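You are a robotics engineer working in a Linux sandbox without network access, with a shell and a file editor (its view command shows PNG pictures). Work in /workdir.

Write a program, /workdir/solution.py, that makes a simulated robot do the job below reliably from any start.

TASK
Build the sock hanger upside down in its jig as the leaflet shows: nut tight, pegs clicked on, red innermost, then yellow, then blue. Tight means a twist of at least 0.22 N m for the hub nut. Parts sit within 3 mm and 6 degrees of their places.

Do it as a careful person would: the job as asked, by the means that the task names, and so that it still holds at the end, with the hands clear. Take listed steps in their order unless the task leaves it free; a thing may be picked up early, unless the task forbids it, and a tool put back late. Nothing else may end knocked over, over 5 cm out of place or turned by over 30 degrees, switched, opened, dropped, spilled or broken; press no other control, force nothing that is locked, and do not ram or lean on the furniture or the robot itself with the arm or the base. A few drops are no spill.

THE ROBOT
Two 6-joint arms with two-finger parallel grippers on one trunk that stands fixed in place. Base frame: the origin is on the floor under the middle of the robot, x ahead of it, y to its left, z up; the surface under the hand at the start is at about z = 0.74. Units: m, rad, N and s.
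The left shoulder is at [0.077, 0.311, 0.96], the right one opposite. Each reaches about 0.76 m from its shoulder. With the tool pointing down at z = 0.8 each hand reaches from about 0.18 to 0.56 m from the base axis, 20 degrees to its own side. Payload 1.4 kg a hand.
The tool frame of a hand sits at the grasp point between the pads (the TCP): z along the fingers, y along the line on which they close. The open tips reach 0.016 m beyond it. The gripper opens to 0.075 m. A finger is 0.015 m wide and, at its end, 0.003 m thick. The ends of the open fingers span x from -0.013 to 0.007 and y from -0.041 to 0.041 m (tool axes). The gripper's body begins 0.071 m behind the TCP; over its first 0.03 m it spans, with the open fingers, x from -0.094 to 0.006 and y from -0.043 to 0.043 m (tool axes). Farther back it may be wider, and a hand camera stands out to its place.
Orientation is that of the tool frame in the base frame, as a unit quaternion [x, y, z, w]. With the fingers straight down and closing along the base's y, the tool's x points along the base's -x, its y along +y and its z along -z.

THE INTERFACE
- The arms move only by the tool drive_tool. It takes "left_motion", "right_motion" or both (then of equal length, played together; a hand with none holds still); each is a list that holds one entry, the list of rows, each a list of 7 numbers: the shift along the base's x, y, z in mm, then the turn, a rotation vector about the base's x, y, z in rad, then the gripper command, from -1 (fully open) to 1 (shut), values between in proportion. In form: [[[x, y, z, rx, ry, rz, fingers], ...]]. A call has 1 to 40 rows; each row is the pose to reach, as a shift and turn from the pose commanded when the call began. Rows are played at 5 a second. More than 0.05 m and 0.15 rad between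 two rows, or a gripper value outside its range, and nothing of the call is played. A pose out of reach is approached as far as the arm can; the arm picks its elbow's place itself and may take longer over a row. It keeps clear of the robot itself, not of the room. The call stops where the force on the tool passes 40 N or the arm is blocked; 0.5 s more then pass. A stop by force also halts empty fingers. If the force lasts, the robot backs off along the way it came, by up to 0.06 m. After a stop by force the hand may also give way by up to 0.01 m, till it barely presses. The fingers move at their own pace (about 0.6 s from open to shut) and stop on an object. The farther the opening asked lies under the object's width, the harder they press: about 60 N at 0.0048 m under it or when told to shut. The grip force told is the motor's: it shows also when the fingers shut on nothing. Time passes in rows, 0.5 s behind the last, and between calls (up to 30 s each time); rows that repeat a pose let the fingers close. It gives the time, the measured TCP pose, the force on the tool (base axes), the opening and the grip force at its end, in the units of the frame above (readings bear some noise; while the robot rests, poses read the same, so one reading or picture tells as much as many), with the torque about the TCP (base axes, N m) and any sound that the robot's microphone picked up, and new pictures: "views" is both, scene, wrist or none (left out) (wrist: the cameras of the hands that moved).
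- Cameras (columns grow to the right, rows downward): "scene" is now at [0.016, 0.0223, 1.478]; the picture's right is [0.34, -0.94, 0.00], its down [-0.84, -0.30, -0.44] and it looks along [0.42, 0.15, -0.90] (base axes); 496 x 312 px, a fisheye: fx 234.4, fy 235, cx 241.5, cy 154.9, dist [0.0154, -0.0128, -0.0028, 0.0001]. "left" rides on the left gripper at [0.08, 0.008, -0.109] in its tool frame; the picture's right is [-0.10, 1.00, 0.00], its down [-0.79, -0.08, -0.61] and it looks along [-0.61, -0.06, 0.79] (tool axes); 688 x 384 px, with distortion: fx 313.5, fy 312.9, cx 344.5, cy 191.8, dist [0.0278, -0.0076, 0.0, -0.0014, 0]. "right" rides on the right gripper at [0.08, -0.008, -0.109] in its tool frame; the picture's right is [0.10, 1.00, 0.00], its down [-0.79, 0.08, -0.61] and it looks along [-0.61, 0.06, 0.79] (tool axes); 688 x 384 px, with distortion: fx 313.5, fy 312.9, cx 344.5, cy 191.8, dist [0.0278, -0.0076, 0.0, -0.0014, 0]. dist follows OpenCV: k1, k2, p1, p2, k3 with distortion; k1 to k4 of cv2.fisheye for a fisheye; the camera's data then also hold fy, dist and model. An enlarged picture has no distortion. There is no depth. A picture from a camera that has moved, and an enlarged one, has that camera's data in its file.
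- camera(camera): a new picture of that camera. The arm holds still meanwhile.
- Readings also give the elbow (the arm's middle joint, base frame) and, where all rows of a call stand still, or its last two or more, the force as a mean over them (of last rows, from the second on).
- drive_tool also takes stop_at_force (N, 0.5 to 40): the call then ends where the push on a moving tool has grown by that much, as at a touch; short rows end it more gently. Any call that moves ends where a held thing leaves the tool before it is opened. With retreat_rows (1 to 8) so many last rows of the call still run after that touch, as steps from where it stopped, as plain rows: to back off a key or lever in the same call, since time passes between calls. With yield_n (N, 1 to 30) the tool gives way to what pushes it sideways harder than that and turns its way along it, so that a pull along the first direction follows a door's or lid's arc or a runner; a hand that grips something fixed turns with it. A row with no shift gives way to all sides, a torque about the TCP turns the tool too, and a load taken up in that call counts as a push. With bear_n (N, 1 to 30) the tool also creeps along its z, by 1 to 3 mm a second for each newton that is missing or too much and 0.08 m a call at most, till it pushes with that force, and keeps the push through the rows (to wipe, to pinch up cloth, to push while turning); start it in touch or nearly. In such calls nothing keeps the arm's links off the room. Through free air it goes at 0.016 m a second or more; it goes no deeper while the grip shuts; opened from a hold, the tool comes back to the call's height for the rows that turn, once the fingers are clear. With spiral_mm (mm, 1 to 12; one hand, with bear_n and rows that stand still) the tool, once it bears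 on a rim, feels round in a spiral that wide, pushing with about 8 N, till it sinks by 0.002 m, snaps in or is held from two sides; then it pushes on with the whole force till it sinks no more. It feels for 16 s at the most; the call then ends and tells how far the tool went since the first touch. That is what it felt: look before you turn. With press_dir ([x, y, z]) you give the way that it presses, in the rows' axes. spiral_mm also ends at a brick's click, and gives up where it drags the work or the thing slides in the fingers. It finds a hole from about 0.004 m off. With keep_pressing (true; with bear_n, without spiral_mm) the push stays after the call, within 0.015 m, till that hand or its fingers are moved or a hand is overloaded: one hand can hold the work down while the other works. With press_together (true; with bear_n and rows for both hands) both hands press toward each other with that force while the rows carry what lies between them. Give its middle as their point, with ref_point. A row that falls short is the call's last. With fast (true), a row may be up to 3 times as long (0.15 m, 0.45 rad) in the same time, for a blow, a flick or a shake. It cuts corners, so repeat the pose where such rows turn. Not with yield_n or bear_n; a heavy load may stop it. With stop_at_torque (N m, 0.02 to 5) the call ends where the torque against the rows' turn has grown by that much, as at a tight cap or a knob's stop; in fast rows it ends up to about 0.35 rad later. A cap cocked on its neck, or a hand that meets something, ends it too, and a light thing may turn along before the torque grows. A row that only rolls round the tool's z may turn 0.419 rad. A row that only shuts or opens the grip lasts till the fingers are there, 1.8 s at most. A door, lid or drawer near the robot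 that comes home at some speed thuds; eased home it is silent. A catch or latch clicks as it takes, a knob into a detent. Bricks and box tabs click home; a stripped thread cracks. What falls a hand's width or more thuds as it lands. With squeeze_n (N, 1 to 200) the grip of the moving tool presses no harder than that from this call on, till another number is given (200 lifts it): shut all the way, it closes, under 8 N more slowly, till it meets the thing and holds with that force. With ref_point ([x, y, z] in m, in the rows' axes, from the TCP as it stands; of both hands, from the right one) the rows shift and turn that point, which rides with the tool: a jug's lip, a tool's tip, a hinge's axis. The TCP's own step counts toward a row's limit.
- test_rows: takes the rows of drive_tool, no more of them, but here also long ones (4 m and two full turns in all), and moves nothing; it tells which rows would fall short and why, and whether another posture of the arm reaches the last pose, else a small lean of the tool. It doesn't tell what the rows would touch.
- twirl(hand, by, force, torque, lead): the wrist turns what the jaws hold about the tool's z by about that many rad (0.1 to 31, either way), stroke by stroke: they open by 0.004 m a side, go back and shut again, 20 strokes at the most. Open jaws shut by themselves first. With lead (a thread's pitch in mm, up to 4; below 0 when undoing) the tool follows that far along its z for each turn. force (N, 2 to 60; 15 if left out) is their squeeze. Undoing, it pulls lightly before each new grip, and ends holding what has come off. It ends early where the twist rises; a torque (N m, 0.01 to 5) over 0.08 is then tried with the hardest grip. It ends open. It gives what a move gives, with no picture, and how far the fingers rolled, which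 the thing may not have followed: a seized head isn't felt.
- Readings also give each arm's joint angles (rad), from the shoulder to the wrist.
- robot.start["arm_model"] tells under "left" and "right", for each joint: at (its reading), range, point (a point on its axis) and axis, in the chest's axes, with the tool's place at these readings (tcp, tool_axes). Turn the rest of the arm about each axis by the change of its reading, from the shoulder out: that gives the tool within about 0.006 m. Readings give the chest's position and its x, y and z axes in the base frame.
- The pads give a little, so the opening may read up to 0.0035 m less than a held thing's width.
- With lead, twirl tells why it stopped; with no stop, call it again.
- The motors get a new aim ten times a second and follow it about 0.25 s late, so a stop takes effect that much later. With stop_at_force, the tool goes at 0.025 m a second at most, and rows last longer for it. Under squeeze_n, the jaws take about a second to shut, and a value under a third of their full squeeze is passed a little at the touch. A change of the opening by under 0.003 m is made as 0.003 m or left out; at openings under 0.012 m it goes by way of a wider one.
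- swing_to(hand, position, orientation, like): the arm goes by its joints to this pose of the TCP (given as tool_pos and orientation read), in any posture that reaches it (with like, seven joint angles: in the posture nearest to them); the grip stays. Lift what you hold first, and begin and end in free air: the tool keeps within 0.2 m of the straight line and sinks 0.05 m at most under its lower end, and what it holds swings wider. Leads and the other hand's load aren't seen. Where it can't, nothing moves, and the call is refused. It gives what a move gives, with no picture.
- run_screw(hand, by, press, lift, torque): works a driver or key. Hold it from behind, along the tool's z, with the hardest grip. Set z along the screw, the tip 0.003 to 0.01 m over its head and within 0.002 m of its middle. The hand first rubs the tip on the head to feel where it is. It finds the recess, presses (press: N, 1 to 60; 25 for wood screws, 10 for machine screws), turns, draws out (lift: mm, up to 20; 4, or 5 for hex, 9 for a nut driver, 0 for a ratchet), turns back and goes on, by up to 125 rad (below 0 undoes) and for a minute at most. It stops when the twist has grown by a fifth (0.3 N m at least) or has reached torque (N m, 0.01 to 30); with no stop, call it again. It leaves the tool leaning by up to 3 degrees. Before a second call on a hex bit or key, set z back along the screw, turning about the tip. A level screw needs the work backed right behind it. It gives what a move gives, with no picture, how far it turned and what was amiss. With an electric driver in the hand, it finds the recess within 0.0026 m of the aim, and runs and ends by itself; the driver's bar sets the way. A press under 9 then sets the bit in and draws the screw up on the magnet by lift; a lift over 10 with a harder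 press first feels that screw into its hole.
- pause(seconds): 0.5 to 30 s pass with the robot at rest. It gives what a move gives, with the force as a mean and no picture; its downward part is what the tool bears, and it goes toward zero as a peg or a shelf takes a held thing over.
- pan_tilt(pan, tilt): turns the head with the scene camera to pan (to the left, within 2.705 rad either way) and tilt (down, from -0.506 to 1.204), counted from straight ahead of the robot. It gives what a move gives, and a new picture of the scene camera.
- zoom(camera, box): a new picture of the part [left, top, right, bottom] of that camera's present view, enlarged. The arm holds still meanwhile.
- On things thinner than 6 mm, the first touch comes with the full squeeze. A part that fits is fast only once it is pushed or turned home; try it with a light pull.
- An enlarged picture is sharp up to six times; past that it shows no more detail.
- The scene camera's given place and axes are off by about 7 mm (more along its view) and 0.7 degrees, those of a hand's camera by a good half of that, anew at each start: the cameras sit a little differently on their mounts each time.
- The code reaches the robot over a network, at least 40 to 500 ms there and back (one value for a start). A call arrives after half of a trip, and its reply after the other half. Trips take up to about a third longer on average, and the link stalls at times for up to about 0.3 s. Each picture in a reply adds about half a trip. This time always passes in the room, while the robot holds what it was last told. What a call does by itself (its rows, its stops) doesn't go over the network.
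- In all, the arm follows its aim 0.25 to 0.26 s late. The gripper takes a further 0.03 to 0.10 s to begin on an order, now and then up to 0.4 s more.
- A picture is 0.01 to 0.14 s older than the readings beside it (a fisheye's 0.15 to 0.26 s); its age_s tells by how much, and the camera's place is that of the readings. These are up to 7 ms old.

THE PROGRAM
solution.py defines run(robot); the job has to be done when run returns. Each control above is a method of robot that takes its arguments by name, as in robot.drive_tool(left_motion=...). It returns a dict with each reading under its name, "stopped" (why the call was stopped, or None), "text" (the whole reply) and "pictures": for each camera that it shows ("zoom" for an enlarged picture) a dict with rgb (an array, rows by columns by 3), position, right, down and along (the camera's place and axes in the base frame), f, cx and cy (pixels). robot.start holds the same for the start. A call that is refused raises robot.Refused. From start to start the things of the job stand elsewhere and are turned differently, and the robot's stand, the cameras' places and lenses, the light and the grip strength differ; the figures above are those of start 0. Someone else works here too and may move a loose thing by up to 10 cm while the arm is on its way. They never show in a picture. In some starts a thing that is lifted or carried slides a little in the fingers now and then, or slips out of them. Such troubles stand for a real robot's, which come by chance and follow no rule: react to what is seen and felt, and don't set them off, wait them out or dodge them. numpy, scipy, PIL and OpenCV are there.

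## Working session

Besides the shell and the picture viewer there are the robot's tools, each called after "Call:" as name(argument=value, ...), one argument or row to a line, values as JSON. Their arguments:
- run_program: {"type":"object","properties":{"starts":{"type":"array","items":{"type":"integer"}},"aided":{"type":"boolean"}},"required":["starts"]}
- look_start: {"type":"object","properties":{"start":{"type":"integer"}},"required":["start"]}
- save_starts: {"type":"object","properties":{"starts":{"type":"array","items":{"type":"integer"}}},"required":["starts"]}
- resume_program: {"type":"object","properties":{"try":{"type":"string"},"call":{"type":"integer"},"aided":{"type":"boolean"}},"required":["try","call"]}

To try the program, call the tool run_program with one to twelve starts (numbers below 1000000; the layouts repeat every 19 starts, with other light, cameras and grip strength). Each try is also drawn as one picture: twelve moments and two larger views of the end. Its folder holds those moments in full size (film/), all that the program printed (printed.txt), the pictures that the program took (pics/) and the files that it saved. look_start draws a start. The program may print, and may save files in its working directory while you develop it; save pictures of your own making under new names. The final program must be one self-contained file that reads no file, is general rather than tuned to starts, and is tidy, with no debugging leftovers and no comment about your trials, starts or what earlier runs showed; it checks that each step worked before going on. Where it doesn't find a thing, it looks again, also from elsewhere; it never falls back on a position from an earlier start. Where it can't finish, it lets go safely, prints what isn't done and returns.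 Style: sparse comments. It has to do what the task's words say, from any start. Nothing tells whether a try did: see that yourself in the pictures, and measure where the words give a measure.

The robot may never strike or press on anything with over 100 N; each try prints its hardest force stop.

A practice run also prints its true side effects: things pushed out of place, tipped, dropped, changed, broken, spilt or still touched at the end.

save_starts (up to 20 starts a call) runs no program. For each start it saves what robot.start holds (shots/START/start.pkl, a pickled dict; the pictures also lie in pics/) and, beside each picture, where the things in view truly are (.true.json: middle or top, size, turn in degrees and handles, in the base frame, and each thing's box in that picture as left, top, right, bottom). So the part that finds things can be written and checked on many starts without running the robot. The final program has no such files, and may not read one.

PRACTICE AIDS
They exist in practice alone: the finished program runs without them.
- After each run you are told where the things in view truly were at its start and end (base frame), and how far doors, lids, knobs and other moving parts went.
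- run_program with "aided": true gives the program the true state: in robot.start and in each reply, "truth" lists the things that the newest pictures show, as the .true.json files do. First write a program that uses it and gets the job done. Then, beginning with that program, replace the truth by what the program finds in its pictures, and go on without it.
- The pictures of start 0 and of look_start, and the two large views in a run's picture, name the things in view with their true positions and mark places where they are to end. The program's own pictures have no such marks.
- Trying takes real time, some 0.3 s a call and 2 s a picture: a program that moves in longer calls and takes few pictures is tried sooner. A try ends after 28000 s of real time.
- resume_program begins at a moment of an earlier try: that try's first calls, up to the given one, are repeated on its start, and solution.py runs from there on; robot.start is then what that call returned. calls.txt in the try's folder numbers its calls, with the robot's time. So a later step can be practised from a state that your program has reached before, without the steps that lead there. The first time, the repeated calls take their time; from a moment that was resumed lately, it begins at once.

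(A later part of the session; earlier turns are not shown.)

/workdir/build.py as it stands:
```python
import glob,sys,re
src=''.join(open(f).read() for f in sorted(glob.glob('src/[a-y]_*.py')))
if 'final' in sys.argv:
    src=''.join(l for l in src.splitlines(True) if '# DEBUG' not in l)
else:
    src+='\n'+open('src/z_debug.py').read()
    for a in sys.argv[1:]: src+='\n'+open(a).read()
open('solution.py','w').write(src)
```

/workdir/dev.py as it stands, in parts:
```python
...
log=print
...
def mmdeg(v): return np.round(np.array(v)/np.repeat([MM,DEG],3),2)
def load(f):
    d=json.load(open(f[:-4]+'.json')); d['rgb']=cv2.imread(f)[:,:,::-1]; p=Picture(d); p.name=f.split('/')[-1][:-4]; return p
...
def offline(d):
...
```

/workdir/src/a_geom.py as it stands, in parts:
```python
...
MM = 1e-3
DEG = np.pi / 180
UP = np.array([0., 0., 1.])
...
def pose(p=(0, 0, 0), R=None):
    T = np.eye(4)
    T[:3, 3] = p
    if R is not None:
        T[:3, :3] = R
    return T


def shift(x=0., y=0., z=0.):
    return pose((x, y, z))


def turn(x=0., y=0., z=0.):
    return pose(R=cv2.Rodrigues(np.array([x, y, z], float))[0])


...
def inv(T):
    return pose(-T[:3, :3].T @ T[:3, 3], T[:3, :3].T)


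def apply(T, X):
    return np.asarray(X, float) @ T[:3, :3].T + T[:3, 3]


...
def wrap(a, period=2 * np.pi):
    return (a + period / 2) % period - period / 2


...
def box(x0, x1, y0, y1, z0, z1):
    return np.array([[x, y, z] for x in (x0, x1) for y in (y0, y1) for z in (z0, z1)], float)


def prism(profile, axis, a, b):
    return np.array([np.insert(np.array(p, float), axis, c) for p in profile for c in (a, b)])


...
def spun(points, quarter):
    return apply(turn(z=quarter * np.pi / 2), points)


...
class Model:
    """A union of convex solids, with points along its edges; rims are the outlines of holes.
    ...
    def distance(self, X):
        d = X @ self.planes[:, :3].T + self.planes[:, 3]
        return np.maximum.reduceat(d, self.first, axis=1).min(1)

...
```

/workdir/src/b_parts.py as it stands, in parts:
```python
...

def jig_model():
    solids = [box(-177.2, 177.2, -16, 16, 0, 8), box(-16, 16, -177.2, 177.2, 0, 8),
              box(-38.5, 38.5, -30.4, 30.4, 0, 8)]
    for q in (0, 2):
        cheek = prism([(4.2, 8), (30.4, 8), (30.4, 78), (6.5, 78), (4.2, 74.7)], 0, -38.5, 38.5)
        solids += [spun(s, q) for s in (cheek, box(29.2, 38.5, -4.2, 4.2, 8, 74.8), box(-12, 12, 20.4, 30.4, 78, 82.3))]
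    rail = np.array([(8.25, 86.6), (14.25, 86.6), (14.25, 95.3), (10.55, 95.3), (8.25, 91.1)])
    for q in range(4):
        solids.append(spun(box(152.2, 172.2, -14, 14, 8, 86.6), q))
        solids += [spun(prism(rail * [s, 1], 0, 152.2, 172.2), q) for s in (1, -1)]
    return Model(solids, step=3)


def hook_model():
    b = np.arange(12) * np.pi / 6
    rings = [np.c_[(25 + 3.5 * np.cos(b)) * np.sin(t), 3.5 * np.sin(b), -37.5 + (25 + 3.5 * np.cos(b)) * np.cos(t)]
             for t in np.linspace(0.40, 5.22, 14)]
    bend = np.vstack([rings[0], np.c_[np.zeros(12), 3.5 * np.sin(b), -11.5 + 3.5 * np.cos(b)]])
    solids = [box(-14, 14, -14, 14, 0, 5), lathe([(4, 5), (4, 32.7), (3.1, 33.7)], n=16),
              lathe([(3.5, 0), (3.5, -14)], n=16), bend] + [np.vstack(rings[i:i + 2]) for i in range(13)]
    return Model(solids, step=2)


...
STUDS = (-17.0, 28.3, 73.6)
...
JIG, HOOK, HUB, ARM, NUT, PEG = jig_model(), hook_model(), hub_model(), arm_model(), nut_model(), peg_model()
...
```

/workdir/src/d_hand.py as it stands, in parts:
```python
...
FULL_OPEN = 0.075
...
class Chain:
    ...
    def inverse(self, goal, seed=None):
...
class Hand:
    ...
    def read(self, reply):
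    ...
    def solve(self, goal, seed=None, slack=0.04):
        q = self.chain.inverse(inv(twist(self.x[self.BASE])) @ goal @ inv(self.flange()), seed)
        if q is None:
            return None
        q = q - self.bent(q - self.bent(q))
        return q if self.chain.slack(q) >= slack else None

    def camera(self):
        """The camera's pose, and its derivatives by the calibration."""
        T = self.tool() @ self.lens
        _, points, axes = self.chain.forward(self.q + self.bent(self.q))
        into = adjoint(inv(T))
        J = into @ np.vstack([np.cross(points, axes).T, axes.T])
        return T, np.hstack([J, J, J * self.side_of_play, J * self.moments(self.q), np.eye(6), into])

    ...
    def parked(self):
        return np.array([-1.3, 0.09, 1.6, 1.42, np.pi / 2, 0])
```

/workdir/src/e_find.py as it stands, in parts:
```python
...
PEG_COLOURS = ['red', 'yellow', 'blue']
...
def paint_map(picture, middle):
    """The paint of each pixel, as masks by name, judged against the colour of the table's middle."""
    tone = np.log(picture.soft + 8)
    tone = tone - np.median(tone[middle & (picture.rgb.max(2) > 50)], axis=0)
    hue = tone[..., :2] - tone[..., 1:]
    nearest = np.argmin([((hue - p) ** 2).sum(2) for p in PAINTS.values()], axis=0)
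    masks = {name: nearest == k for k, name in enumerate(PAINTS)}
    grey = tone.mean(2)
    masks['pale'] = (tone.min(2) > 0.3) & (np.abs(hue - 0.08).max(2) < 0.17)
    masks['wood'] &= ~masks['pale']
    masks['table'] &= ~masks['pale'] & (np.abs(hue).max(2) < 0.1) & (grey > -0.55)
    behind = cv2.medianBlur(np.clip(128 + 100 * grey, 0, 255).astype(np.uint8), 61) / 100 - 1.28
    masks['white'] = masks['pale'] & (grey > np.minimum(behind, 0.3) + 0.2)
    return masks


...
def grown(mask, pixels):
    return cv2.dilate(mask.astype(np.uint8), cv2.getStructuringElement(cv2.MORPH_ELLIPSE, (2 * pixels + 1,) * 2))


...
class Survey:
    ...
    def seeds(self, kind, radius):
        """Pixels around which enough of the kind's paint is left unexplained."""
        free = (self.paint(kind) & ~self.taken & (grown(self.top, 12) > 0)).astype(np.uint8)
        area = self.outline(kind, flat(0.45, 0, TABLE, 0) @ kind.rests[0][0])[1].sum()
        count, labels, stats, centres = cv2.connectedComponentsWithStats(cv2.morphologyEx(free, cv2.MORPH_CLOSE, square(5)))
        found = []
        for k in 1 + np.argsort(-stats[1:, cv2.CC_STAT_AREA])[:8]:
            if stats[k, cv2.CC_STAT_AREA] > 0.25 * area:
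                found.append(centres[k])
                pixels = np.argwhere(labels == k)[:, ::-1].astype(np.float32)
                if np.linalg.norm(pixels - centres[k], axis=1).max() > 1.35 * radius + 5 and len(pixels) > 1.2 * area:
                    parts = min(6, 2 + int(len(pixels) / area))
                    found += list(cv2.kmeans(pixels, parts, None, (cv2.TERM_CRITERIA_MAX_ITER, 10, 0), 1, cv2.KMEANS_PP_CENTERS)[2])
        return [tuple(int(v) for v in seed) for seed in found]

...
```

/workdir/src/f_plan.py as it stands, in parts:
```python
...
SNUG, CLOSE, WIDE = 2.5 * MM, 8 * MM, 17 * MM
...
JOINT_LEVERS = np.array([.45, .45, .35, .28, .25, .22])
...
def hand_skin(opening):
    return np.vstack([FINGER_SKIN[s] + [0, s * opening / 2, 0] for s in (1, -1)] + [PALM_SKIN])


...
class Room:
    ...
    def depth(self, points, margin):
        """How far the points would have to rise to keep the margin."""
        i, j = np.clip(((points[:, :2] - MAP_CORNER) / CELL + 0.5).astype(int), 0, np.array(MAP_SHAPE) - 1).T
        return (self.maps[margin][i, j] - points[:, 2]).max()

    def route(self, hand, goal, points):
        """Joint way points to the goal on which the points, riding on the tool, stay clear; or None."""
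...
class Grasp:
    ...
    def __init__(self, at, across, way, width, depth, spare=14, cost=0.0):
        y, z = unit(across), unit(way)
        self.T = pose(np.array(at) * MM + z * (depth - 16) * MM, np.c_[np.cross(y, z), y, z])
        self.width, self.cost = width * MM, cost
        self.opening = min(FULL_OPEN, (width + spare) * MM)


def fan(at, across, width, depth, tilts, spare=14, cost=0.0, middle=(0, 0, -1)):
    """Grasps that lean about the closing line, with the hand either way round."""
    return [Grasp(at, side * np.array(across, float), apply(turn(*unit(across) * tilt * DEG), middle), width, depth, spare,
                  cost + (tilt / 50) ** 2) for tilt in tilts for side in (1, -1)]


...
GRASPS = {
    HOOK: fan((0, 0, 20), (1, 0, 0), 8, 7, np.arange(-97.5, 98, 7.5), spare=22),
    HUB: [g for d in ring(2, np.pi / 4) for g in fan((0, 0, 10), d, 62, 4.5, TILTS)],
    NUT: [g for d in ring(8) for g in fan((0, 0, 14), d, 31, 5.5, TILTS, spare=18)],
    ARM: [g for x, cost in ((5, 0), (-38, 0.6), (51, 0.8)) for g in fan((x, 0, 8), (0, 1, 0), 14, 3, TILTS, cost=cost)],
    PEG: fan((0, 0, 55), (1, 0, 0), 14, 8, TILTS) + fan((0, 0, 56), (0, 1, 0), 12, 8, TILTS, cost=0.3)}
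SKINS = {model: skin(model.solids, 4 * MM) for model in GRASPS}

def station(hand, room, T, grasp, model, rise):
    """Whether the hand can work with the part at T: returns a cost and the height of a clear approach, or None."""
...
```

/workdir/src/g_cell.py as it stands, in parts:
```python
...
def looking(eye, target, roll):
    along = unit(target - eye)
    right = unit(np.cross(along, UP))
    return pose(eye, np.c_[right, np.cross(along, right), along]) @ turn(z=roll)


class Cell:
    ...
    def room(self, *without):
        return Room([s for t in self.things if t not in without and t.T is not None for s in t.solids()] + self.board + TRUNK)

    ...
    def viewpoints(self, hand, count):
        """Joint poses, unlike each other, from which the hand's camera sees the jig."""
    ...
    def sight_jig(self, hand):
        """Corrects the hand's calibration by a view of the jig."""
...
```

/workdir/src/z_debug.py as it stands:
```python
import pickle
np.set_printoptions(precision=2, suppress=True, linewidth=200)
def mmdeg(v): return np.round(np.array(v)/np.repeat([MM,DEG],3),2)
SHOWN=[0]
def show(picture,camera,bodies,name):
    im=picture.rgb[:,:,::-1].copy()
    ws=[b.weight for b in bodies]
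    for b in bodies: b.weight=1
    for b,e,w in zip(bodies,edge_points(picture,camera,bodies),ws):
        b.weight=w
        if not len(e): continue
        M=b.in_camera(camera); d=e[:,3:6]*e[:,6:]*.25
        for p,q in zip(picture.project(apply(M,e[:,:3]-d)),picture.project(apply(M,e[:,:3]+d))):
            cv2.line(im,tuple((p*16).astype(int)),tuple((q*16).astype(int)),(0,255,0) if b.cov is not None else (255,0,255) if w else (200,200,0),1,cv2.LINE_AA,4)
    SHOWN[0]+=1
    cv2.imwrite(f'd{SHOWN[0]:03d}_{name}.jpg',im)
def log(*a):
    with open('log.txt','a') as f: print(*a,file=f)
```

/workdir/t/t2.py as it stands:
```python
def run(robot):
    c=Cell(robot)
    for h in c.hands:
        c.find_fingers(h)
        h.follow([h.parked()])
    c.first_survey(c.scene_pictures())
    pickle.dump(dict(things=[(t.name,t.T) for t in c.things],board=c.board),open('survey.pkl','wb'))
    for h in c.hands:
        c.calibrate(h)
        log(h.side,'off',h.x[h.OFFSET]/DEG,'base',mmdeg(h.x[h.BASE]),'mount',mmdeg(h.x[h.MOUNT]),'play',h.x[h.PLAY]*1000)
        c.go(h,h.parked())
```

View /workdir/v/m.png

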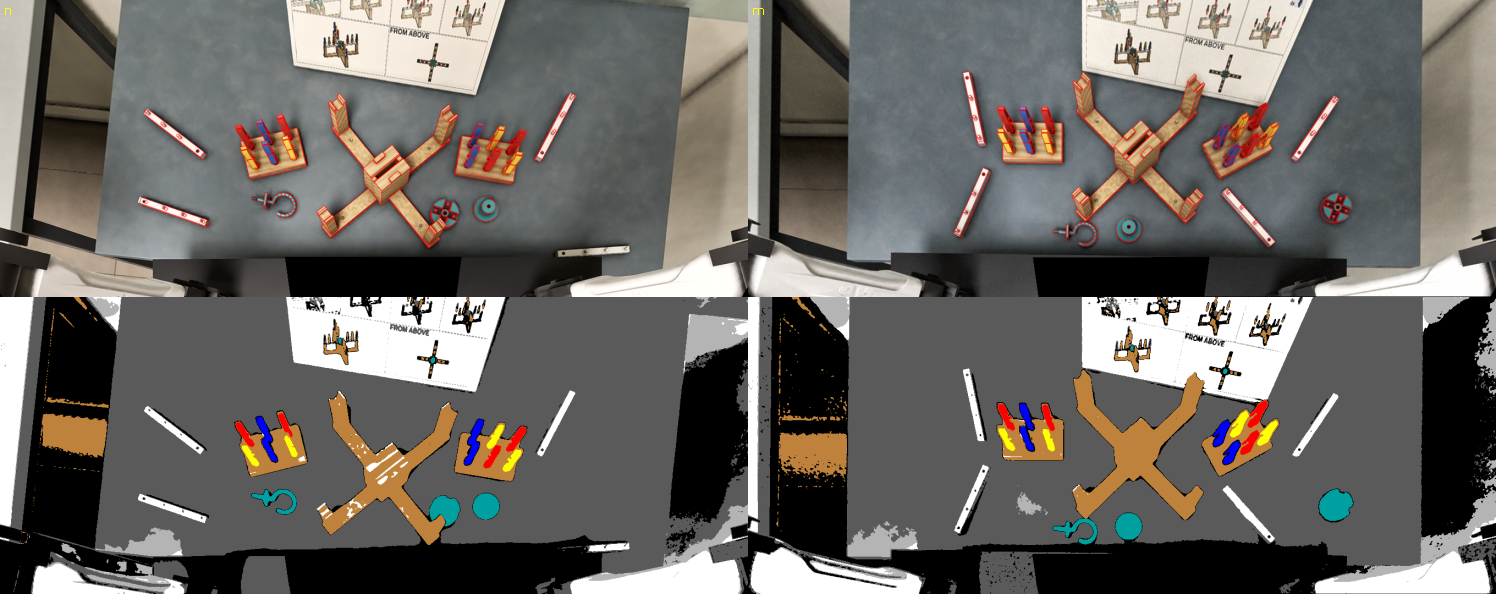

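```bash
cd /workdir; python3 - <<'EOF'
s=open('src/e_find.py').read()
a=s.index("    grey = tone.mean(2)\n    masks['pale']"); b=s.index("    return masks")
s=s[:a]+'''    grey, neutral = tone.mean(2), np.abs(hue - 0.06).max(2) < 0.15
    behind = cv2.medianBlur(np.clip(160 + 80 * grey, 0, 255).astype(np.uint8), 61) / 80 - 2
    masks['pale'] = neutral & (grey > 0.35)
    masks['white'] = neutral & (grey > np.minimum(behind, 0.25) + 0.27)
    masks['table'] &= ~masks['pale'] & (np.abs(hue).max(2) < 0.1) & (grey > -0.55)
'''+s[b:]
s=s.replace("(grown(self.top, 12) > 0)","(grown(self.top, 25) > 0)")
open('src/e_find.py','w').write(s)
s=open('src/f_plan.py').read()
import re
s=re.sub(r"TRUNK = .*\n","TRUNK = [s * MM for s in (box(-90, 155, -420, 420, 700, 872), box(-90, 95, -80, 80, 700, 1600),\n                          box(-90, 115, 245, 355, 700, 1010), box(-90, 115, -355, -245, 700, 1010))]\n",s)
open('src/f_plan.py','w').write(s)
EOF
python3 sv.py - runs/014_start{0,5,7,6} runs/013_start{2,3} & python3 sv.py - runs/014_start{8,9,10} runs/013_start4 runs/011_start15 runs/011_start20; wait
cat > dbg.py <<'EOF'
from dev import *
np.set_printoptions(precision=2)
c,p=offline('runs/014_start0'); h=c.hands[0]; room=c.room(); points=hand_skin(.075)
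target = c.jig.T[:3, 3] + 0.06 * UP
home = np.arctan2(*(h.chain.points[0] - target)[1::-1])
for far, side, rise, roll in product((0.28,), (0, -0.4), (0.75, 0.95), (0,)):
    eye = apply(pose(target) @ turn(z=home + side) @ turn(y=-rise), [far, 0, 0])
    tool = looking(eye, target, roll) @ turn(x=-0.12) @ inv(h.lens)
    print(eye,tool[:3].ravel(),room.depth(apply(tool, points), WIDE),h.solve(tool,slack=-1))
print(h.lens)
EOF
python3 dbg.py
```

```text
014_start0 22 jig:0.88 rack:1.04 rack:1.02 arm:1.15 arm:1.14 arm:1.12 arm:1.12 hub:1.07 nut:1.02 hook:0.76 [-0.1  5.4 10.  -0.3  0.5 -0.3] board 0.45  []
014_start5 22 jig:1.00 rack:1.07 rack:1.06 arm:1.14 arm:1.13 hub:1.12 arm:1.04 arm:1.02 nut:1.01 hook:0.76 [-0.1 -3.6 -6.2 -0.3  0.2 -0.1] board 0.43  []
014_start7 22 jig:1.05 rack:1.08 rack:1.06 arm:1.18 hub:1.09 arm:1.08 arm:1.03 nut:1.02 arm:1.02 hook:0.82 [ 0.  -2.5 -4.4 -0.3 -0.   0. ] board 0.43  []
014_start6 22 jig:1.01 rack:1.04 rack:1.03 arm:1.20 arm:1.14 hub:1.11 arm:1.11 nut:1.04 arm:1.00 hook:0.82 [-0.1 -2.6 -4.7  0.1  0.2 -0.1] board 0.43  []
013_start2 22 jig:1.04 rack:1.04 rack:1.04 arm:1.16 hub:1.09 arm:1.06 arm:1.04 arm:1.02 nut:1.00 hook:0.79 [ 0.1  0.7  1.4 -0.3 -0.3  0.2] board 0.44  []
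013_start3 22 jig:1.05 rack:1.05 rack:1.02 arm:1.16 arm:1.12 arm:1.09 hub:1.08 arm:1.06 nut:1.02 hook:0.76 [-0.  -1.9 -3.2 -0.4  0.1 -0. ] board 0.44  []
014_start8 22 jig:1.03 rack:1.04 rack:1.03 arm:1.14 arm:1.13 arm:1.09 hub:1.08 arm:1.03 nut:1.01 hook:0.76 [-0.1  1.2  2.2 -0.1  0.2 -0.1] board 0.44  []
014_start9 22 jig:0.80 rack:1.04 rack:1.04 arm:1.14 hub:1.10 arm:1.10 arm:1.09 arm:1.02 nut:1.00 hook:0.77 [ -0.1  -7.3 -13.2   0.1   0.4  -0.2] board 0.43  []
014_start10 22 jig:0.88 rack:1.06 rack:1.06 arm:1.13 hub:1.09 arm:1.08 arm:1.06 arm:1.05 nut:1.04 hook:0.79 [  0.1  -7.1 -12.7   0.1  -0.2   0.1] board 0.43  []
013_start4 22 jig:0.99 rack:1.06 rack:1.04 arm:1.16 arm:1.16 hub:1.11 arm:1.06 arm:1.04 nut:0.98 hook:0.77 [ 0.1 -3.4 -6.1  0.  -0.2  0.1] board 0.43  []
011_start15 22 jig:1.00 rack:1.03 rack:1.02 arm:1.14 arm:1.13 arm:1.08 hub:1.04 arm:1.04 nut:1.03 hook:0.80 [ 0.  -3.1 -5.6  0.1 -0.1  0.1] board 0.43  []
011_start20 22 jig:1.04 rack:1.04 rack:1.01 arm:1.14 arm:1.14 arm:1.14 hub:1.11 arm:1.05 nut:1.03 hook:0.77 [-0.  -1.5 -2.8  0.1  0.1 -0.1] board 0.42  []
[0.33 0.06 0.99] [ 0.22 -0.65  0.73  0.4  -0.07 -0.76 -0.65 -0.    0.97  0.1  -0.21  0.89] 0.028922847089213333 [ 0.75  0.77  2.6  -1.59  1.59 -3.04]
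[0.36 0.03 1.03] [ 0.36 -0.63  0.68  0.41 -0.19 -0.77 -0.61 -0.01  0.91  0.09 -0.4   0.91] 0.00919335111133679 [ 0.74  0.44  2.53 -1.    1.59 -3.04]
[0.39 0.11 0.99] [ 0.18 -0.89  0.42  0.43 -0.15 -0.44 -0.88  0.03  0.97  0.1  -0.21  0.89] 0.03993519928624689 [ 0.38  0.76  2.45 -1.35  0.85  3.05]
[0.41 0.07 1.03] [ 0.26 -0.88  0.39  0.44 -0.32 -0.46 -0.83  0.01  0.91  0.09 -0.4   0.91] 0.004293280466679983 [ 0.43  0.49  2.37 -0.78  0.94  2.92]
[[-0.1  -0.79 -0.61  0.08]
 [ 1.   -0.08 -0.06  0.01]
 [ 0.   -0.61  0.79 -0.11]
 [ 0.    0.    0.    1.  ]]
```

```bash
cd /workdir; sed -i 's/    right = unit(np.cross(along, UP))/    right = unit(np.cross(UP, along))/' src/g_cell.py; cat > dbg.py <<'EOF'
from dev import *
np.set_printoptions(precision=2)
for d in ['014_start0','013_start2','014_start10','011_start15']:
  c,p=offline('runs/'+d); room=c.room()
  for h in c.hands:
    t0=time.time(); V=c.viewpoints(h,8); out=[]
    for q in V[:4]+[h.parked()]:
        r=room.route(h,q,hand_skin(.075)); out.append(None if r is None else round(float(np.linalg.norm(np.diff([h.q]+r,axis=0)*JOINT_LEVERS,axis=1).sum()),2)); h.q=q
    print(d,h.side,len(V),out,round(time.time()-t0,1), np.array(V[:4]).ravel() if d[-1]=='0' else '')
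EOF
python3 dbg.py; python3 build.py t/t2.py
```

```text
014_start0 left 8 [0.97, 0.38, 0.63, 0.68, 1.08] 1.7 [ 0.72  0.7   1.16  1.    1.57  0.09  1.01  0.44  1.59  0.72  1.93  1.33  0.44  0.48  1.53  0.74  1.21 -1.14  0.74  0.97  0.64  1.36  1.54  1.16]
014_start0 right 8 [0.83, 0.37, 0.68, 0.69, 0.94] 1.5 [ 0.48  0.35  1.68  0.82  1.57  0.09  0.84  0.15  1.97  0.65  1.95  1.4   0.13  0.18  1.93  0.67  1.19 -1.21  0.6   0.62  1.05  1.42  1.63  1.01]
013_start2 left 8 [0.99, 0.36, 0.64, 0.46, 1.09] 1.5 
013_start2 right 8 [0.9, 0.4, 0.72, 0.48, 1.0] 1.5 
014_start10 left 8 [0.97, 0.37, 0.55, 0.34, 1.08] 1.5 [ 0.8   0.22  1.86  0.78  1.57  0.08  0.41  0.07  2.05  0.67  1.17 -1.26  0.67  0.74  1.03  1.43  1.4  -0.61  0.95  0.71  1.08  1.42  1.75  0.78]
014_start10 right 8 [0.94, 0.39, 0.5, 0.35, 1.03] 1.8 [ 0.72  0.11  1.99  0.76  1.57  0.08  0.29 -0.04  2.16  0.69  1.16 -1.3   0.58  0.59  1.28  1.34  1.4  -0.62  0.88  0.56  1.32  1.32  1.74  0.8 ]
011_start15 left 8 [1.07, 0.45, 0.6, 0.35, 1.0] 2.2 
011_start15 right 8 [0.78, 0.37, 0.68, 0.44, 0.74] 1.7 
```

Call:
run_program(
  starts=[11,12],
)

```text
start 11: the program ran to its end; ended at 96 s after 35 calls; force stops 0; side effects: none; picture: runs/015_start11/film.png
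truly, at the start (base frame, m): hanger hook middle [0.272, 0.231, 0.751], turned -15.0 degrees; hanger hub middle [0.268, -0.206, 0.747], turned 33.0 degrees; hanger arm middle [0.381, 0.5, 0.75], turned -154.0 degrees; hanger arm middle [0.499, -0.308, 0.75], turned 71.0 degrees; hanger arm middle [0.472, 0.264, 0.75], turned 163.0 degrees; hanger arm middle [0.558, -0.466, 0.75], turned 71.0 degrees; hub nut middle [0.277, 0.006, 0.75], turned 48.0 degrees; hanger peg middle [0.466, 0.152, 0.791], turned -43.0 degrees; hanger peg middle [0.398, -0.31, 0.791], turned -20.0 degrees; hanger peg middle [0.37, -0.254, 0.791], turned -20.0 degrees; hanger peg middle [0.406, 0.088, 0.791], turned -43.0 degrees; hanger peg middle [0.341, -0.337, 0.791], turned -20.0 degrees; hanger peg middle [0.403, 0.151, 0.791], turned -43.0 degrees; hanger peg middle [0.383, -0.352, 0.791], turned -20.0 degrees; hanger peg middle [0.373, 0.118, 0.791], turned -43.0 degrees; hanger peg middle [0.413, -0.269, 0.791], turned -20.0 degrees
truly, at the end (base frame, m): hanger hook middle [0.272, 0.231, 0.751], turned -15.0 degrees; hanger hub middle [0.268, -0.206, 0.747], turned 33.0 degrees; hanger arm middle [0.381, 0.5, 0.75], turned -154.0 degrees; hanger arm middle [0.499, -0.308, 0.75], turned 71.0 degrees; hanger arm middle [0.472, 0.264, 0.75], turned 163.0 degrees; hanger arm middle [0.558, -0.466, 0.75], turned 71.0 degrees; hub nut middle [0.277, 0.006, 0.75], turned 48.0 degrees; hanger peg middle [0.466, 0.152, 0.791], turned -43.0 degrees; hanger peg middle [0.398, -0.31, 0.791], turned -20.0 degrees; hanger peg middle [0.37, -0.254, 0.791], turned -20.0 degrees; hanger peg middle [0.406, 0.088, 0.791], turned -43.0 degrees; hanger peg middle [0.341, -0.337, 0.791], turned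 -20.0 degrees; hanger peg middle [0.403, 0.151, 0.791], turned -43.0 degrees; hanger peg middle [0.383, -0.352, 0.791], turned -20.0 degrees; hanger peg middle [0.373, 0.118, 0.791], turned -43.0 degrees; hanger peg middle [0.413, -0.269, 0.791], turned -20.0 degrees

start 12: the program ran to its end; ended at 95 s after 35 calls; force stops 0; side effects: none; picture: runs/015_start12/film.png
truly, at the start (base frame, m): hanger hook middle [0.222, 0.147, 0.751], turned -4.0 degrees; hanger hub middle [0.477, -0.19, 0.747], turned 50.0 degrees; hanger arm middle [0.303, 0.384, 0.75], turned -32.0 degrees; hanger arm middle [0.465, -0.405, 0.75], turned -1.0 degrees; hanger arm middle [0.543, 0.181, 0.75], turned -92.0 degrees; hanger arm middle [0.493, -0.496, 0.75], turned -173.0 degrees; hub nut middle [0.369, -0.159, 0.75], turned 94.0 degrees; hanger peg middle [0.395, 0.254, 0.791], turned -11.0 degrees; hanger peg middle [0.385, -0.3, 0.791], turned 8.0 degrees; hanger peg middle [0.334, -0.263, 0.791], turned 8.0 degrees; hanger peg middle [0.378, 0.167, 0.791], turned -11.0 degrees; hanger peg middle [0.346, -0.35, 0.791], turned 8.0 degrees; hanger peg middle [0.342, 0.219, 0.791], turned -11.0 degrees; hanger peg middle [0.391, -0.344, 0.791], turned 8.0 degrees; hanger peg middle [0.334, 0.176, 0.791], turned -11.0 degrees; hanger peg middle [0.379, -0.257, 0.791], turned 8.0 degrees
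truly, at the end (base frame, m): hanger hook middle [0.222, 0.147, 0.751], turned -4.0 degrees; hanger hub middle [0.477, -0.19, 0.747], turned 50.0 degrees; hanger arm middle [0.303, 0.384, 0.75], turned -32.0 degrees; hanger arm middle [0.465, -0.405, 0.75], turned -1.0 degrees; hanger arm middle [0.543, 0.181, 0.75], turned -92.0 degrees; hanger arm middle [0.493, -0.496, 0.75], turned -173.0 degrees; hub nut middle [0.369, -0.159, 0.75], turned 94.0 degrees; hanger peg middle [0.395, 0.254, 0.791], turned -11.0 degrees; hanger peg middle [0.385, -0.3, 0.791], turned 8.0 degrees; hanger peg middle [0.334, -0.263, 0.791], turned 8.0 degrees; hanger peg middle [0.378, 0.167, 0.791], turned -11.0 degrees; hanger peg middle [0.346, -0.35, 0.791], turned 8.0 degrees; hanger peg middle [0.342, 0.219, 0.791], turned -11.0 degrees; hanger peg middle [0.391, -0.344, 0.791], turned 8.0 degrees; hanger peg middle [0.334, 0.176, 0.791], turned -11.0 degrees; hanger peg middle [0.379, -0.257, 0.791], turned 8.0 degrees
```

```bash
cd /workdir; for n in 11 12; do grep -v -E 'found|fingers' runs/015_start$n/log.txt | cut -c1-150; done
```

```text
  jig [18.54  1.62 -1.46  1.84 -0.85  2.14] 0.83 531 0
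  jig [ 2.    0.43 -3.   -0.14  0.14  0.31] 0.77 559 0
  jig [ 0.61 -3.77  1.8  -0.25  0.33  0.82] 0.8 677 0
  jig [-1.15  0.83 -2.1  -0.11 -0.13 -0.01] 0.76 558 0
left off [-0.4   0.4  -0.28  1.97  0.62 -2.65] base [13.47  6.7  -0.66  0.15 -0.1   0.1 ] mount [-0.01 -1.13 -1.46 -0.23 -0.16  0.  ] play [ 1.47 -0.6
  jig [-3.8   5.36  7.17 -1.23  2.21 -2.21] 0.84 557 0
  jig [-1.62  0.8  -2.36 -0.05 -0.05 -0.44] 0.81 570 0
  jig [-0.26 -2.76  0.26 -0.18 -0.27 -0.57] 0.83 656 0
  jig [-1.19  3.1  -1.41 -0.18 -0.31 -0.27] 0.76 508 0
right off [-0.03  0.29 -0.27 -1.19 -0.43 -2.98] base [ 5.26  1.39  0.83 -0.22 -0.11  0.11] mount [-0.11 -0.39 -1.45 -0.19  0.14  0.04] play [1.24 0.18
  jig [-11.78  -5.32  -6.04  -2.65   1.49  -1.65] 0.78 553 0
  jig [ 2.94  0.02 -3.73 -0.06  0.16  0.28] 0.73 561 0
  jig [ 0.87 -2.56 -0.49 -0.18  0.04  0.31] 0.76 677 0
  jig [-2.99  0.64 -0.55 -0.41 -0.29 -0.11] 0.74 536 0
left off [ 0.16  0.31 -0.41 -2.62  0.1   2.27] base [-11.46   7.2    1.98   0.06  -0.22   0.16] mount [-0.25 -0.61 -1.74 -0.2  -0.09 -0.04] play [1.59
  jig [ 3.09  0.85 -4.67  1.67 -2.14  1.93] 0.81 574 0
  jig [-2.07 -0.49 -2.05 -0.04  0.1  -0.08] 0.77 575 0
  jig [-0.4  -3.13  0.65 -0.42 -0.09 -0.5 ] 0.8 670 0
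  jig [-0.63  3.42 -0.49 -0.29 -0.42 -0.45] 0.73 591 0
right off [-0.13  0.25 -0.13  1.41  0.63  2.54] base [ 5.46 -2.06  0.48 -0.12 -0.12 -0.01] mount [ 0.12 -0.52 -1.63 -0.21  0.11  0.17] play [0.74 0.12
```

```bash
cd /workdir; cat > cal.py <<'EOF'
from dev import *
import dev,re
np.set_printoptions(precision=1)
def scaled(k):
    M=dev.jig_model(); M.X=M.X*k; M.planes=M.planes*[1,1,1,k]; M.corners=M.corners*k; return M
for k in map(float,sys.argv[1:]):
  M=scaled(k); R=[]; Z=[]; Ms=[]
  for d in ['runs/015_start11','runs/015_start12']:
    c,_=offline(d); c.jig.model=M; room=c.room()
    L=[l for l in open(d+'/log.txt') if 'fingers' in l]
    for h,l in zip(c.hands,(L[1],L[3])):
        v=[float(x) for x in re.findall(r'-?\d+\.\d*',l)]
        h.told_lens=inv(pose(*(lambda j:(j[0],j[1]))((h.reading[:3,3],h.reading[:3,:3]))))@h.reading@h.told_lens
        h.lens=pose(np.array(v[:3])*MM,(h.told_lens@turn(*np.array(v[3:6])*DEG))[:3,:3]); h.opening=.075
        for i,f in enumerate(sorted(glob.glob(d+f'/pics/*{h.side}.png'))[1:]):
            p=load(f); q=h.chain.inverse(p.told@inv(h.told_lens))
            for w in room.route(h,q,hand_skin(.075)):
                moved=w-h.q; h.side_of_play=np.clip(h.side_of_play-moved/.003,-1,1); h.q=w
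            h.x[h.LOCAL]=0; h.P[h.LOCAL,:]=0; h.P[:,h.LOCAL]=0; h.P[h.LOCAL,h.LOCAL]=np.eye(6)*h.LOCAL_SD**2
            h.picture=lambda p=p:p; e=h.camera()[0]
            dev.log=lambda *a:(R.append(a[1]) if i else None,Ms.append(a[2]))
            c.sight_jig(h)
        Z.append(mmdeg(h.x[h.MOUNT]))
  R=np.array(R); print(k,'rms',np.sqrt((R**2).mean(0)).round(2).tolist(),'mount',np.mean(Z,0).round(2).tolist(),np.mean(Ms))
EOF
python3 cal.py 1 0.995 & python3 cal.py 0.99 0.985; wait
```

```text
1.0 rms [1.73, 2.3, 2.06, 0.23, 0.21, 0.43] mount [-0.1, -0.65, -1.56, -0.2, -0.02, 0.04] 0.7825
0.995 rms [1.43, 1.92, 1.69, 0.21, 0.19, 0.4] mount [-0.08, -0.48, -1.04, -0.21, -0.02, 0.03] 0.7825
0.99 rms [1.2, 1.6, 1.44, 0.2, 0.16, 0.37] mount [-0.06, -0.32, -0.5, -0.22, -0.01, 0.02] 0.783125
0.985 rms [1.05, 1.42, 1.35, 0.2, 0.15, 0.34] mount [-0.05, -0.15, 0.06, -0.22, -0.01, 0.01] 0.78375
```

```bash
cd /workdir; cat > dbg.py <<'EOF'
from dev import *
np.set_printoptions(precision=2)
S=[]
for d in sorted(glob.glob('runs/01[1345]_*')):
    c,_=offline(d); n=int(d.split('start')[1])%19; tr=json.load(open(f'shots/{n}/pics/000_scene.true.json'))['things']; A=[];B=[]
    for t in tr:
        nm=t['name'].split()[-1]
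        if nm=='hook': continue
        x=min([x for x in c.things if x.name.endswith(nm)],key=lambda x:np.linalg.norm(x.T[:2,3]-t['centre'][:2]))
        A.append(x.T[0,3]+1j*x.T[1,3]); B.append(t['centre'][0]+1j*t['centre'][1])
    A=np.array(A);B=np.array(B); J=c.jig.T[0,3]+1j*c.jig.T[1,3]
    k=np.linalg.lstsq(np.c_[A-J,np.ones(len(A))],B,rcond=None)[0]; r=np.abs(B-k[0]*(A-J)-k[1])
    S.append(abs(k[0])); print(d[9:],round(abs(k[0]),4),round(r.max()*1000,1),np.round([k[1].real,k[1].imag],3),end=' | ')
print(np.mean(S),np.std(S))
EOF
python3 dbg.py
```

```text
start15 0.9869 2.6 [ 0.51 -0.11] | start20 0.9865 2.4 [ 0.47 -0.01] | start2 0.9857 3.2 [ 0.38 -0.07] | start3 0.987 2.0 [0.46 0.02] | start4 0.9879 1.4 [0.48 0.01] | start0 0.9862 1.5 [ 0.48 -0.08] | start10 0.988 2.3 [ 0.36 -0.02] | start5 0.989 1.6 [ 0.41 -0.13] | start6 0.9881 2.0 [ 0.4  -0.03] | start7 0.9886 2.9 [ 0.4  -0.09] | start8 0.988 2.9 [0.47 0.04] | start9 0.9858 2.0 [0.47 0.01] | start11 0.9881 1.4 [ 0.41 -0.02] | start12 0.9835 14.3 [ 0.39 -0.01] | 0.9871000987692484 0.0014018306661531036
```

```bash
cd /workdir; python3 - <<'EOF'
s=open('src/b_parts.py').read()
a=s.index("def jig_model"); b=s.index("def hook_model")
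s=s[:a]+'''def jig_model():
    solids = [box(-175, 175, -15.8, 15.8, 0, 8), box(-15.8, 15.8, -175, 175, 0, 8), box(-38, 38, -30, 30, 0, 8)]
    for q in (0, 2):
        cheek = prism([(4.15, 8), (30, 8), (30, 77), (6.4, 77), (4.15, 73.7)], 0, -38, 38)
        solids += [spun(s, q) for s in (cheek, box(28.8, 38, -4.15, 4.15, 8, 73.8), box(-12, 12, 20.1, 30, 77, 81.3))]
    rail = np.array([(8.1, 85.5), (14, 85.5), (14, 94), (10.4, 94), (8.1, 89.9)])
    for q in range(4):
        solids.append(spun(box(150.1, 170, -13.9, 13.9, 8, 85.5), q))
        solids += [spun(prism(rail * [s, 1], 0, 150.1, 170), q) for s in (1, -1)]
    return Model(solids, step=3)


'''+s[b:]
open('src/b_parts.py','w').write(s)
s=open('src/f_plan.py').read()
s=s.replace("SKINS = {model","""GRASPS = {model: [g for g in grasps if g.fits(model)] for model, grasps in GRASPS.items()}
SKINS = {model""")
s=s.replace("""        self.opening = min(FULL_OPEN, (width + spare) * MM)
""","""        self.opening = min(FULL_OPEN, (width + spare) * MM)

    def fits(self, model):
        return all(model.distance(apply(self.T, hand_skin(w))).min() > 0.7 * MM for w in (self.width + 3 * MM, self.opening))
""")
open('src/f_plan.py','w').write(s)
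EOF
cat > feas.py <<'EOF'
from dev import *
from scipy.optimize import linear_sum_assignment
np.set_printoptions(precision=2)
print({k:len(GRASPS[m]) for k,m in dict(hook=HOOK,hub=HUB,nut=NUT,arm=ARM,peg=PEG).items()})
RISE={HOOK:.075,HUB:.04,ARM:.025,NUT:.03,PEG:.025}
def ends(c,room,model,Ts,rise):
    out={}
    for h in c.hands:
        for i,g in enumerate(GRASPS[model]):
            r=[(s[0],k) for k,T in enumerate(Ts) for s in [station(h,room,T,g,model,rise)] if s]
            if r: out[h.side,i]=min(r)
    return out
def step(c,things,goals):
    m=things[0].model; room=c.room(); P=[ends(c,c.room(t),m,[t.T],.03) for t in things]; Q=[ends(c,room,m,G,RISE[m]) for G in goals]
    C=np.full((len(things),len(goals)),50.); B={}
    for i,p in enumerate(P):
        for j,q in enumerate(Q):
            o=[(p[k][0]+q[k][0]+GRASPS[m][k[1]].cost,k) for k in p if k in q]
            if o: C[i,j],B[i,j]=min(o)
    txt=[]
    for i,j in zip(*linear_sum_assignment(C)):
        if (i,j) in B:
            g=GRASPS[m][B[i,j][1]]; txt.append(f'{B[i,j][0][0]}{np.degrees(np.arccos(-g.T[2,2])):.0f}:{C[i,j]:.1f}')
        else: txt.append(f'XX{len(P[i])}/{len(Q[j])}')
        things[i].T=goals[j][0]
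    return ','.join(txt)
for d in sys.argv[1:]:
    t0=time.time(); c,_=offline(d); J=c.jig.T; by=lambda n:[t for t in c.things if t.name==n]; Z=lambda k:turn(z=k*np.pi/2)
    out=[step(c,by('hook'),[[J@shift(z=.077)@Z(k) for k in (0,2)]]),step(c,by('hub'),[[J@shift(z=.082)@Z(k) for k in range(4)]])]
    A=[J@Z(k)@shift(.0884,0,.086) for k in range(4)]
    out.append(step(c,by('arm'),[[a] for a in A])); out.append(step(c,by('nut'),[[J@shift(z=.098)@Z(k/2) for k in range(8)]]))
    for col,x in zip(PEG_COLOURS,STUDS): out.append(step(c,by(col+' peg'),[[a@shift(x*MM,0,.012)@Z(k) for k in (0,2)] for a in A]))
    print(d[14:],J[:2,3],' | '.join(out),round(time.time()-t0),flush=True)
EOF
python3 sv.py - runs/014_start{0,5,7,6} runs/013_start{2,3} runs/015_start11 | grep BAD & python3 sv.py - runs/014_start{8,9,10} runs/013_start4 runs/011_start15 runs/011_start20 runs/015_start12 | grep BAD; wait; python3 feas.py runs/014_start{0,5,7,6} runs/013_start{2,3} runs/015_start11 > v/a.txt & python3 feas.py runs/014_start{8,9,10} runs/013_start4 runs/011_start15 runs/011_start20 runs/015_start12; wait; cat v/a.txt
```

```text
{'hook': 46, 'hub': 68, 'nut': 256, 'arm': 94, 'peg': 68}
8 [0.47 0.05] l45:2.4 | r23:0.6 | r38:1.4,l8:0.4,XX0/72,l30:0.9 | r45:1.2 | l23:0.7,l15:0.7,r30:1.0,r23:0.9 | l8:0.7,l23:0.8,r8:0.7,r38:1.4 | l30:1.1,l23:0.7,r38:1.4,r23:0.8 40
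9 [0.47 0.02] l52:3.9 | l15:1.5 | r30:1.5,l8:0.4,l15:0.9,r15:0.4 | r30:0.7 | l23:0.8,l23:0.8,r23:0.8,r23:0.9 | l23:1.1,l8:0.7,r8:0.7,r30:1.1 | l23:0.8,l30:1.2,r8:1.0,r30:1.2 46
10 [ 0.36 -0.02] l45:2.2 | r8:0.7 | l8:0.5,l8:0.3,r15:0.4,r0:0.4 | r8:0.4 | r0:0.6,r15:0.6,l15:0.7,l0:0.7 | r23:0.7,r15:0.6,l15:0.6,l23:0.7 | r23:0.8,r15:0.8,l23:0.9,l23:0.8 35
4 [0.47 0.01] XX12/10 | r23:0.7 | l8:0.4,r38:0.8,l30:2.0,r38:1.1 | r23:0.6 | l23:0.8,l0:0.8,r30:1.0,r23:1.0 | l8:0.7,l23:0.8,r30:1.1,r23:1.0 | l23:0.8,l30:1.1,r38:1.4,r23:0.9 42
15 [ 0.51 -0.11] XX6/12 | r30:0.8 | XX27/13,r15:0.4,l45:2.3,r8:0.5 | r15:0.4 | l30:1.2,l52:3.0,r15:0.7,r30:1.2 | l23:1.1,r60:2.4,r38:1.4,r30:1.2 | XX5/12,l23:0.8,r45:1.7,r23:0.8 41
20 [ 0.46 -0.02] XX10/10 | r15:0.5 | r15:0.4,l38:1.4,l8:0.4,r8:0.8 | r15:0.6 | r23:0.8,r23:0.8,l23:0.8,l23:0.8 | r23:0.7,r23:0.8,l23:0.8,l30:0.8 | r23:1.0,r30:1.1,l30:1.1,l23:0.8 32
12 [ 0.38 -0.01] l30:1.6 | r8:0.8 | l8:0.5,r8:0.5,r15:0.4,l15:0.6 | r15:0.4 | r0:0.6,r15:0.7,l0:0.7,l15:0.7 | r0:0.6,r15:0.7,l0:0.6,l15:0.7 | r8:0.8,r15:1.0,l23:0.8,l15:0.9 28
{'hook': 46, 'hub': 68, 'nut': 256, 'arm': 94, 'peg': 68}
0 [ 0.47 -0.08] XX8/12 | r30:1.6 | r30:0.6,r0:0.7,l8:1.0,l45:1.7 | r15:0.4 | r15:0.9,r23:0.9,l30:0.9,l30:1.0 | r23:1.1,r8:0.7,l0:0.9,l30:1.0 | r23:0.8,r30:1.2,l38:1.3,l23:0.8 43
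5 [ 0.42 -0.12] XX18/14 | l30:0.7 | r23:0.6,XX30/84,l45:1.7,r8:0.3 | r15:0.3 | r23:0.8,l30:0.9,r8:0.6,r15:0.7 | l8:0.8,l30:0.9,r8:0.6,r15:0.7 | l30:1.1,l23:0.8,r23:0.9,r23:0.8 37
7 [ 0.4 -0.1] XX5/14 | r0:0.7 | r15:0.7,r15:0.4,l8:0.4,XX29/20 | r8:0.4 | l30:0.8,l23:0.8,r15:0.7,r15:0.6 | l8:0.8,l23:0.8,r23:0.8,r15:0.7 | l23:1.0,l23:0.8,r23:0.8,r23:0.9 36
6 [ 0.4  -0.03] XX13/14 | r8:0.4 | r8:0.5,r23:0.5,l8:0.6,l15:0.4 | l15:0.4 | r0:0.6,r15:0.7,l23:0.7,l0:0.7 | r8:0.6,r15:0.7,l0:0.7,l23:0.8 | r23:0.8,r15:1.0,l23:1.0,l23:0.7 33
2 [ 0.37 -0.06] XX11/18 | r8:1.4 | r8:0.4,r0:0.9,l8:0.6,l8:0.4 | r8:0.3 | r0:0.6,r15:0.7,l15:0.7,r15:0.6 | r0:0.6,r15:0.7,l0:0.6,l23:0.8 | r23:0.8,r15:0.8,l23:1.0,l23:0.8 31
3 [0.47 0.02] l38:1.6 | r23:0.6 | r45:2.3,l0:0.7,l23:0.5,r38:1.0 | r23:0.5 | r23:0.8,r23:0.8,l23:0.8,l23:0.9 | r23:0.7,r23:1.0,l30:0.9,l15:0.7 | r30:1.1,r23:0.8,l23:0.8,l30:1.2 36
11 [ 0.41 -0.01] l45:2.2 | r15:0.7 | r8:0.6,r8:0.8,l8:0.6,l8:0.3 | l23:0.5 | r0:0.7,r15:0.7,l23:0.7,r23:0.7 | r23:0.7,r8:0.7,l8:0.7,l23:0.8 | r23:0.8,r23:0.9,l0:0.9,l30:1.5 28
```

```bash
cd /workdir; python3 - <<'EOF'
s=open('src/f_plan.py').read()
s=s.replace("    HOOK: fan((0, 0, 20), (1, 0, 0), 8, 7, np.arange(-97.5, 98, 7.5), spare=22),","    HOOK: [g for a in np.arange(-60, 61, 15) * DEG\n           for g in fan((0, 0, 21), (np.cos(a), np.sin(a), 0), 8, 6, np.arange(-90, 91, 7.5), spare=16, cost=a * a)],")
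open('src/f_plan.py','w').write(s)
EOF
cat > dbg.py <<'EOF'
from dev import *
G=GRASPS[HOOK]; print(len(G))
def desc(g):
    y=g.T[:3,1]; return f"{wrap(np.arctan2(y[1],y[0]),np.pi)/DEG:.0f}/{np.degrees(np.arccos(-g.T[2,2]))*np.sign(g.T[1,2]):.0f}{'u' if g.T[2,0]>0 else 'd'}"
for d in sys.argv[1:]:
    c,_=offline(d); J=c.jig.T; t=[t for t in c.things if t.name=='hook'][0]; room=c.room(t); o=[]
    for h in c.hands:
      for g in G:
        p=station(h,room,t.T,g,HOOK,.03)
        if not p: continue
        for k in (0,1):
            q=station(h,room,J@shift(z=.077)@turn(z=k*np.pi),g,HOOK,.075)
            if q: o.append((round(p[0]+q[0],1),h.side[0]+desc(g)))
    print(d[14:],len(o),' '.join(f'{b}:{a}' for a,b in sorted(o)[:5]),flush=True)
EOF
python3 dbg.py runs/014_start{0,5,7,6} runs/013_start{2,3} runs/015_start11 > v/a.txt & python3 dbg.py runs/014_start{8,9,10} runs/013_start4 runs/011_start15 runs/011_start20 runs/015_start12; wait; cat v/a.txt
```

```text
414
8 23 l-30/60d:0.5 l-30/52d:0.6 l-30/68d:0.6 l-45/60d:0.7 l30/52d:0.7
9 12 l-30/68d:0.4 l-30/60d:0.5 l-45/60d:0.5 l-45/68d:0.6 l-60/68d:0.6
10 29 l-30/52d:0.6 l-30/60d:0.7 l-45/60d:0.7 l-15/45d:0.8 l-30/68d:0.8
4 23 l-30/60d:0.4 l-30/52d:0.5 l-30/68d:0.5 l-45/60d:0.6 l-45/68d:0.7
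15 7 r-45/68d:0.5 r-60/68d:0.5 l-60/68d:0.9 l-45/60d:1.3 r-60/60d:1.4
20 16 l-30/60d:0.3 l-30/68d:0.4 l-30/52d:0.5 l-45/60d:0.5 l-45/68d:0.5
12 25 l30/60d:0.5 l30/52d:0.6 l15/37u:0.7 l15/45u:0.7 l30/68d:0.8
414
0 10 l-45/60d:0.6 l-30/68d:0.7 l-45/68d:0.7 l-60/68d:0.9 l-30/52u:1.3
5 12 l-30/52d:0.8 l-30/60d:0.8 l15/45u:0.8 l-30/37u:0.9 l-30/45u:1.0
7 2 l15/60u:1.5 l15/52u:1.7
6 26 l30/37u:0.8 l30/60d:0.9 l15/37u:1.0 l30/45u:1.0 l30/52d:1.0
2 10 l15/45d:1.0 l15/37u:1.5 l30/45d:1.7 l15/30u:1.8 l15/52d:1.8
3 24 l-30/60d:0.4 l-30/68d:0.4 l-30/52d:0.5 l-45/60d:0.6 l-15/45d:0.7
11 16 l-30/60d:0.4 l-30/52d:0.6 l-15/45d:0.8 l-30/68d:0.8 l-30/45d:1.3
```

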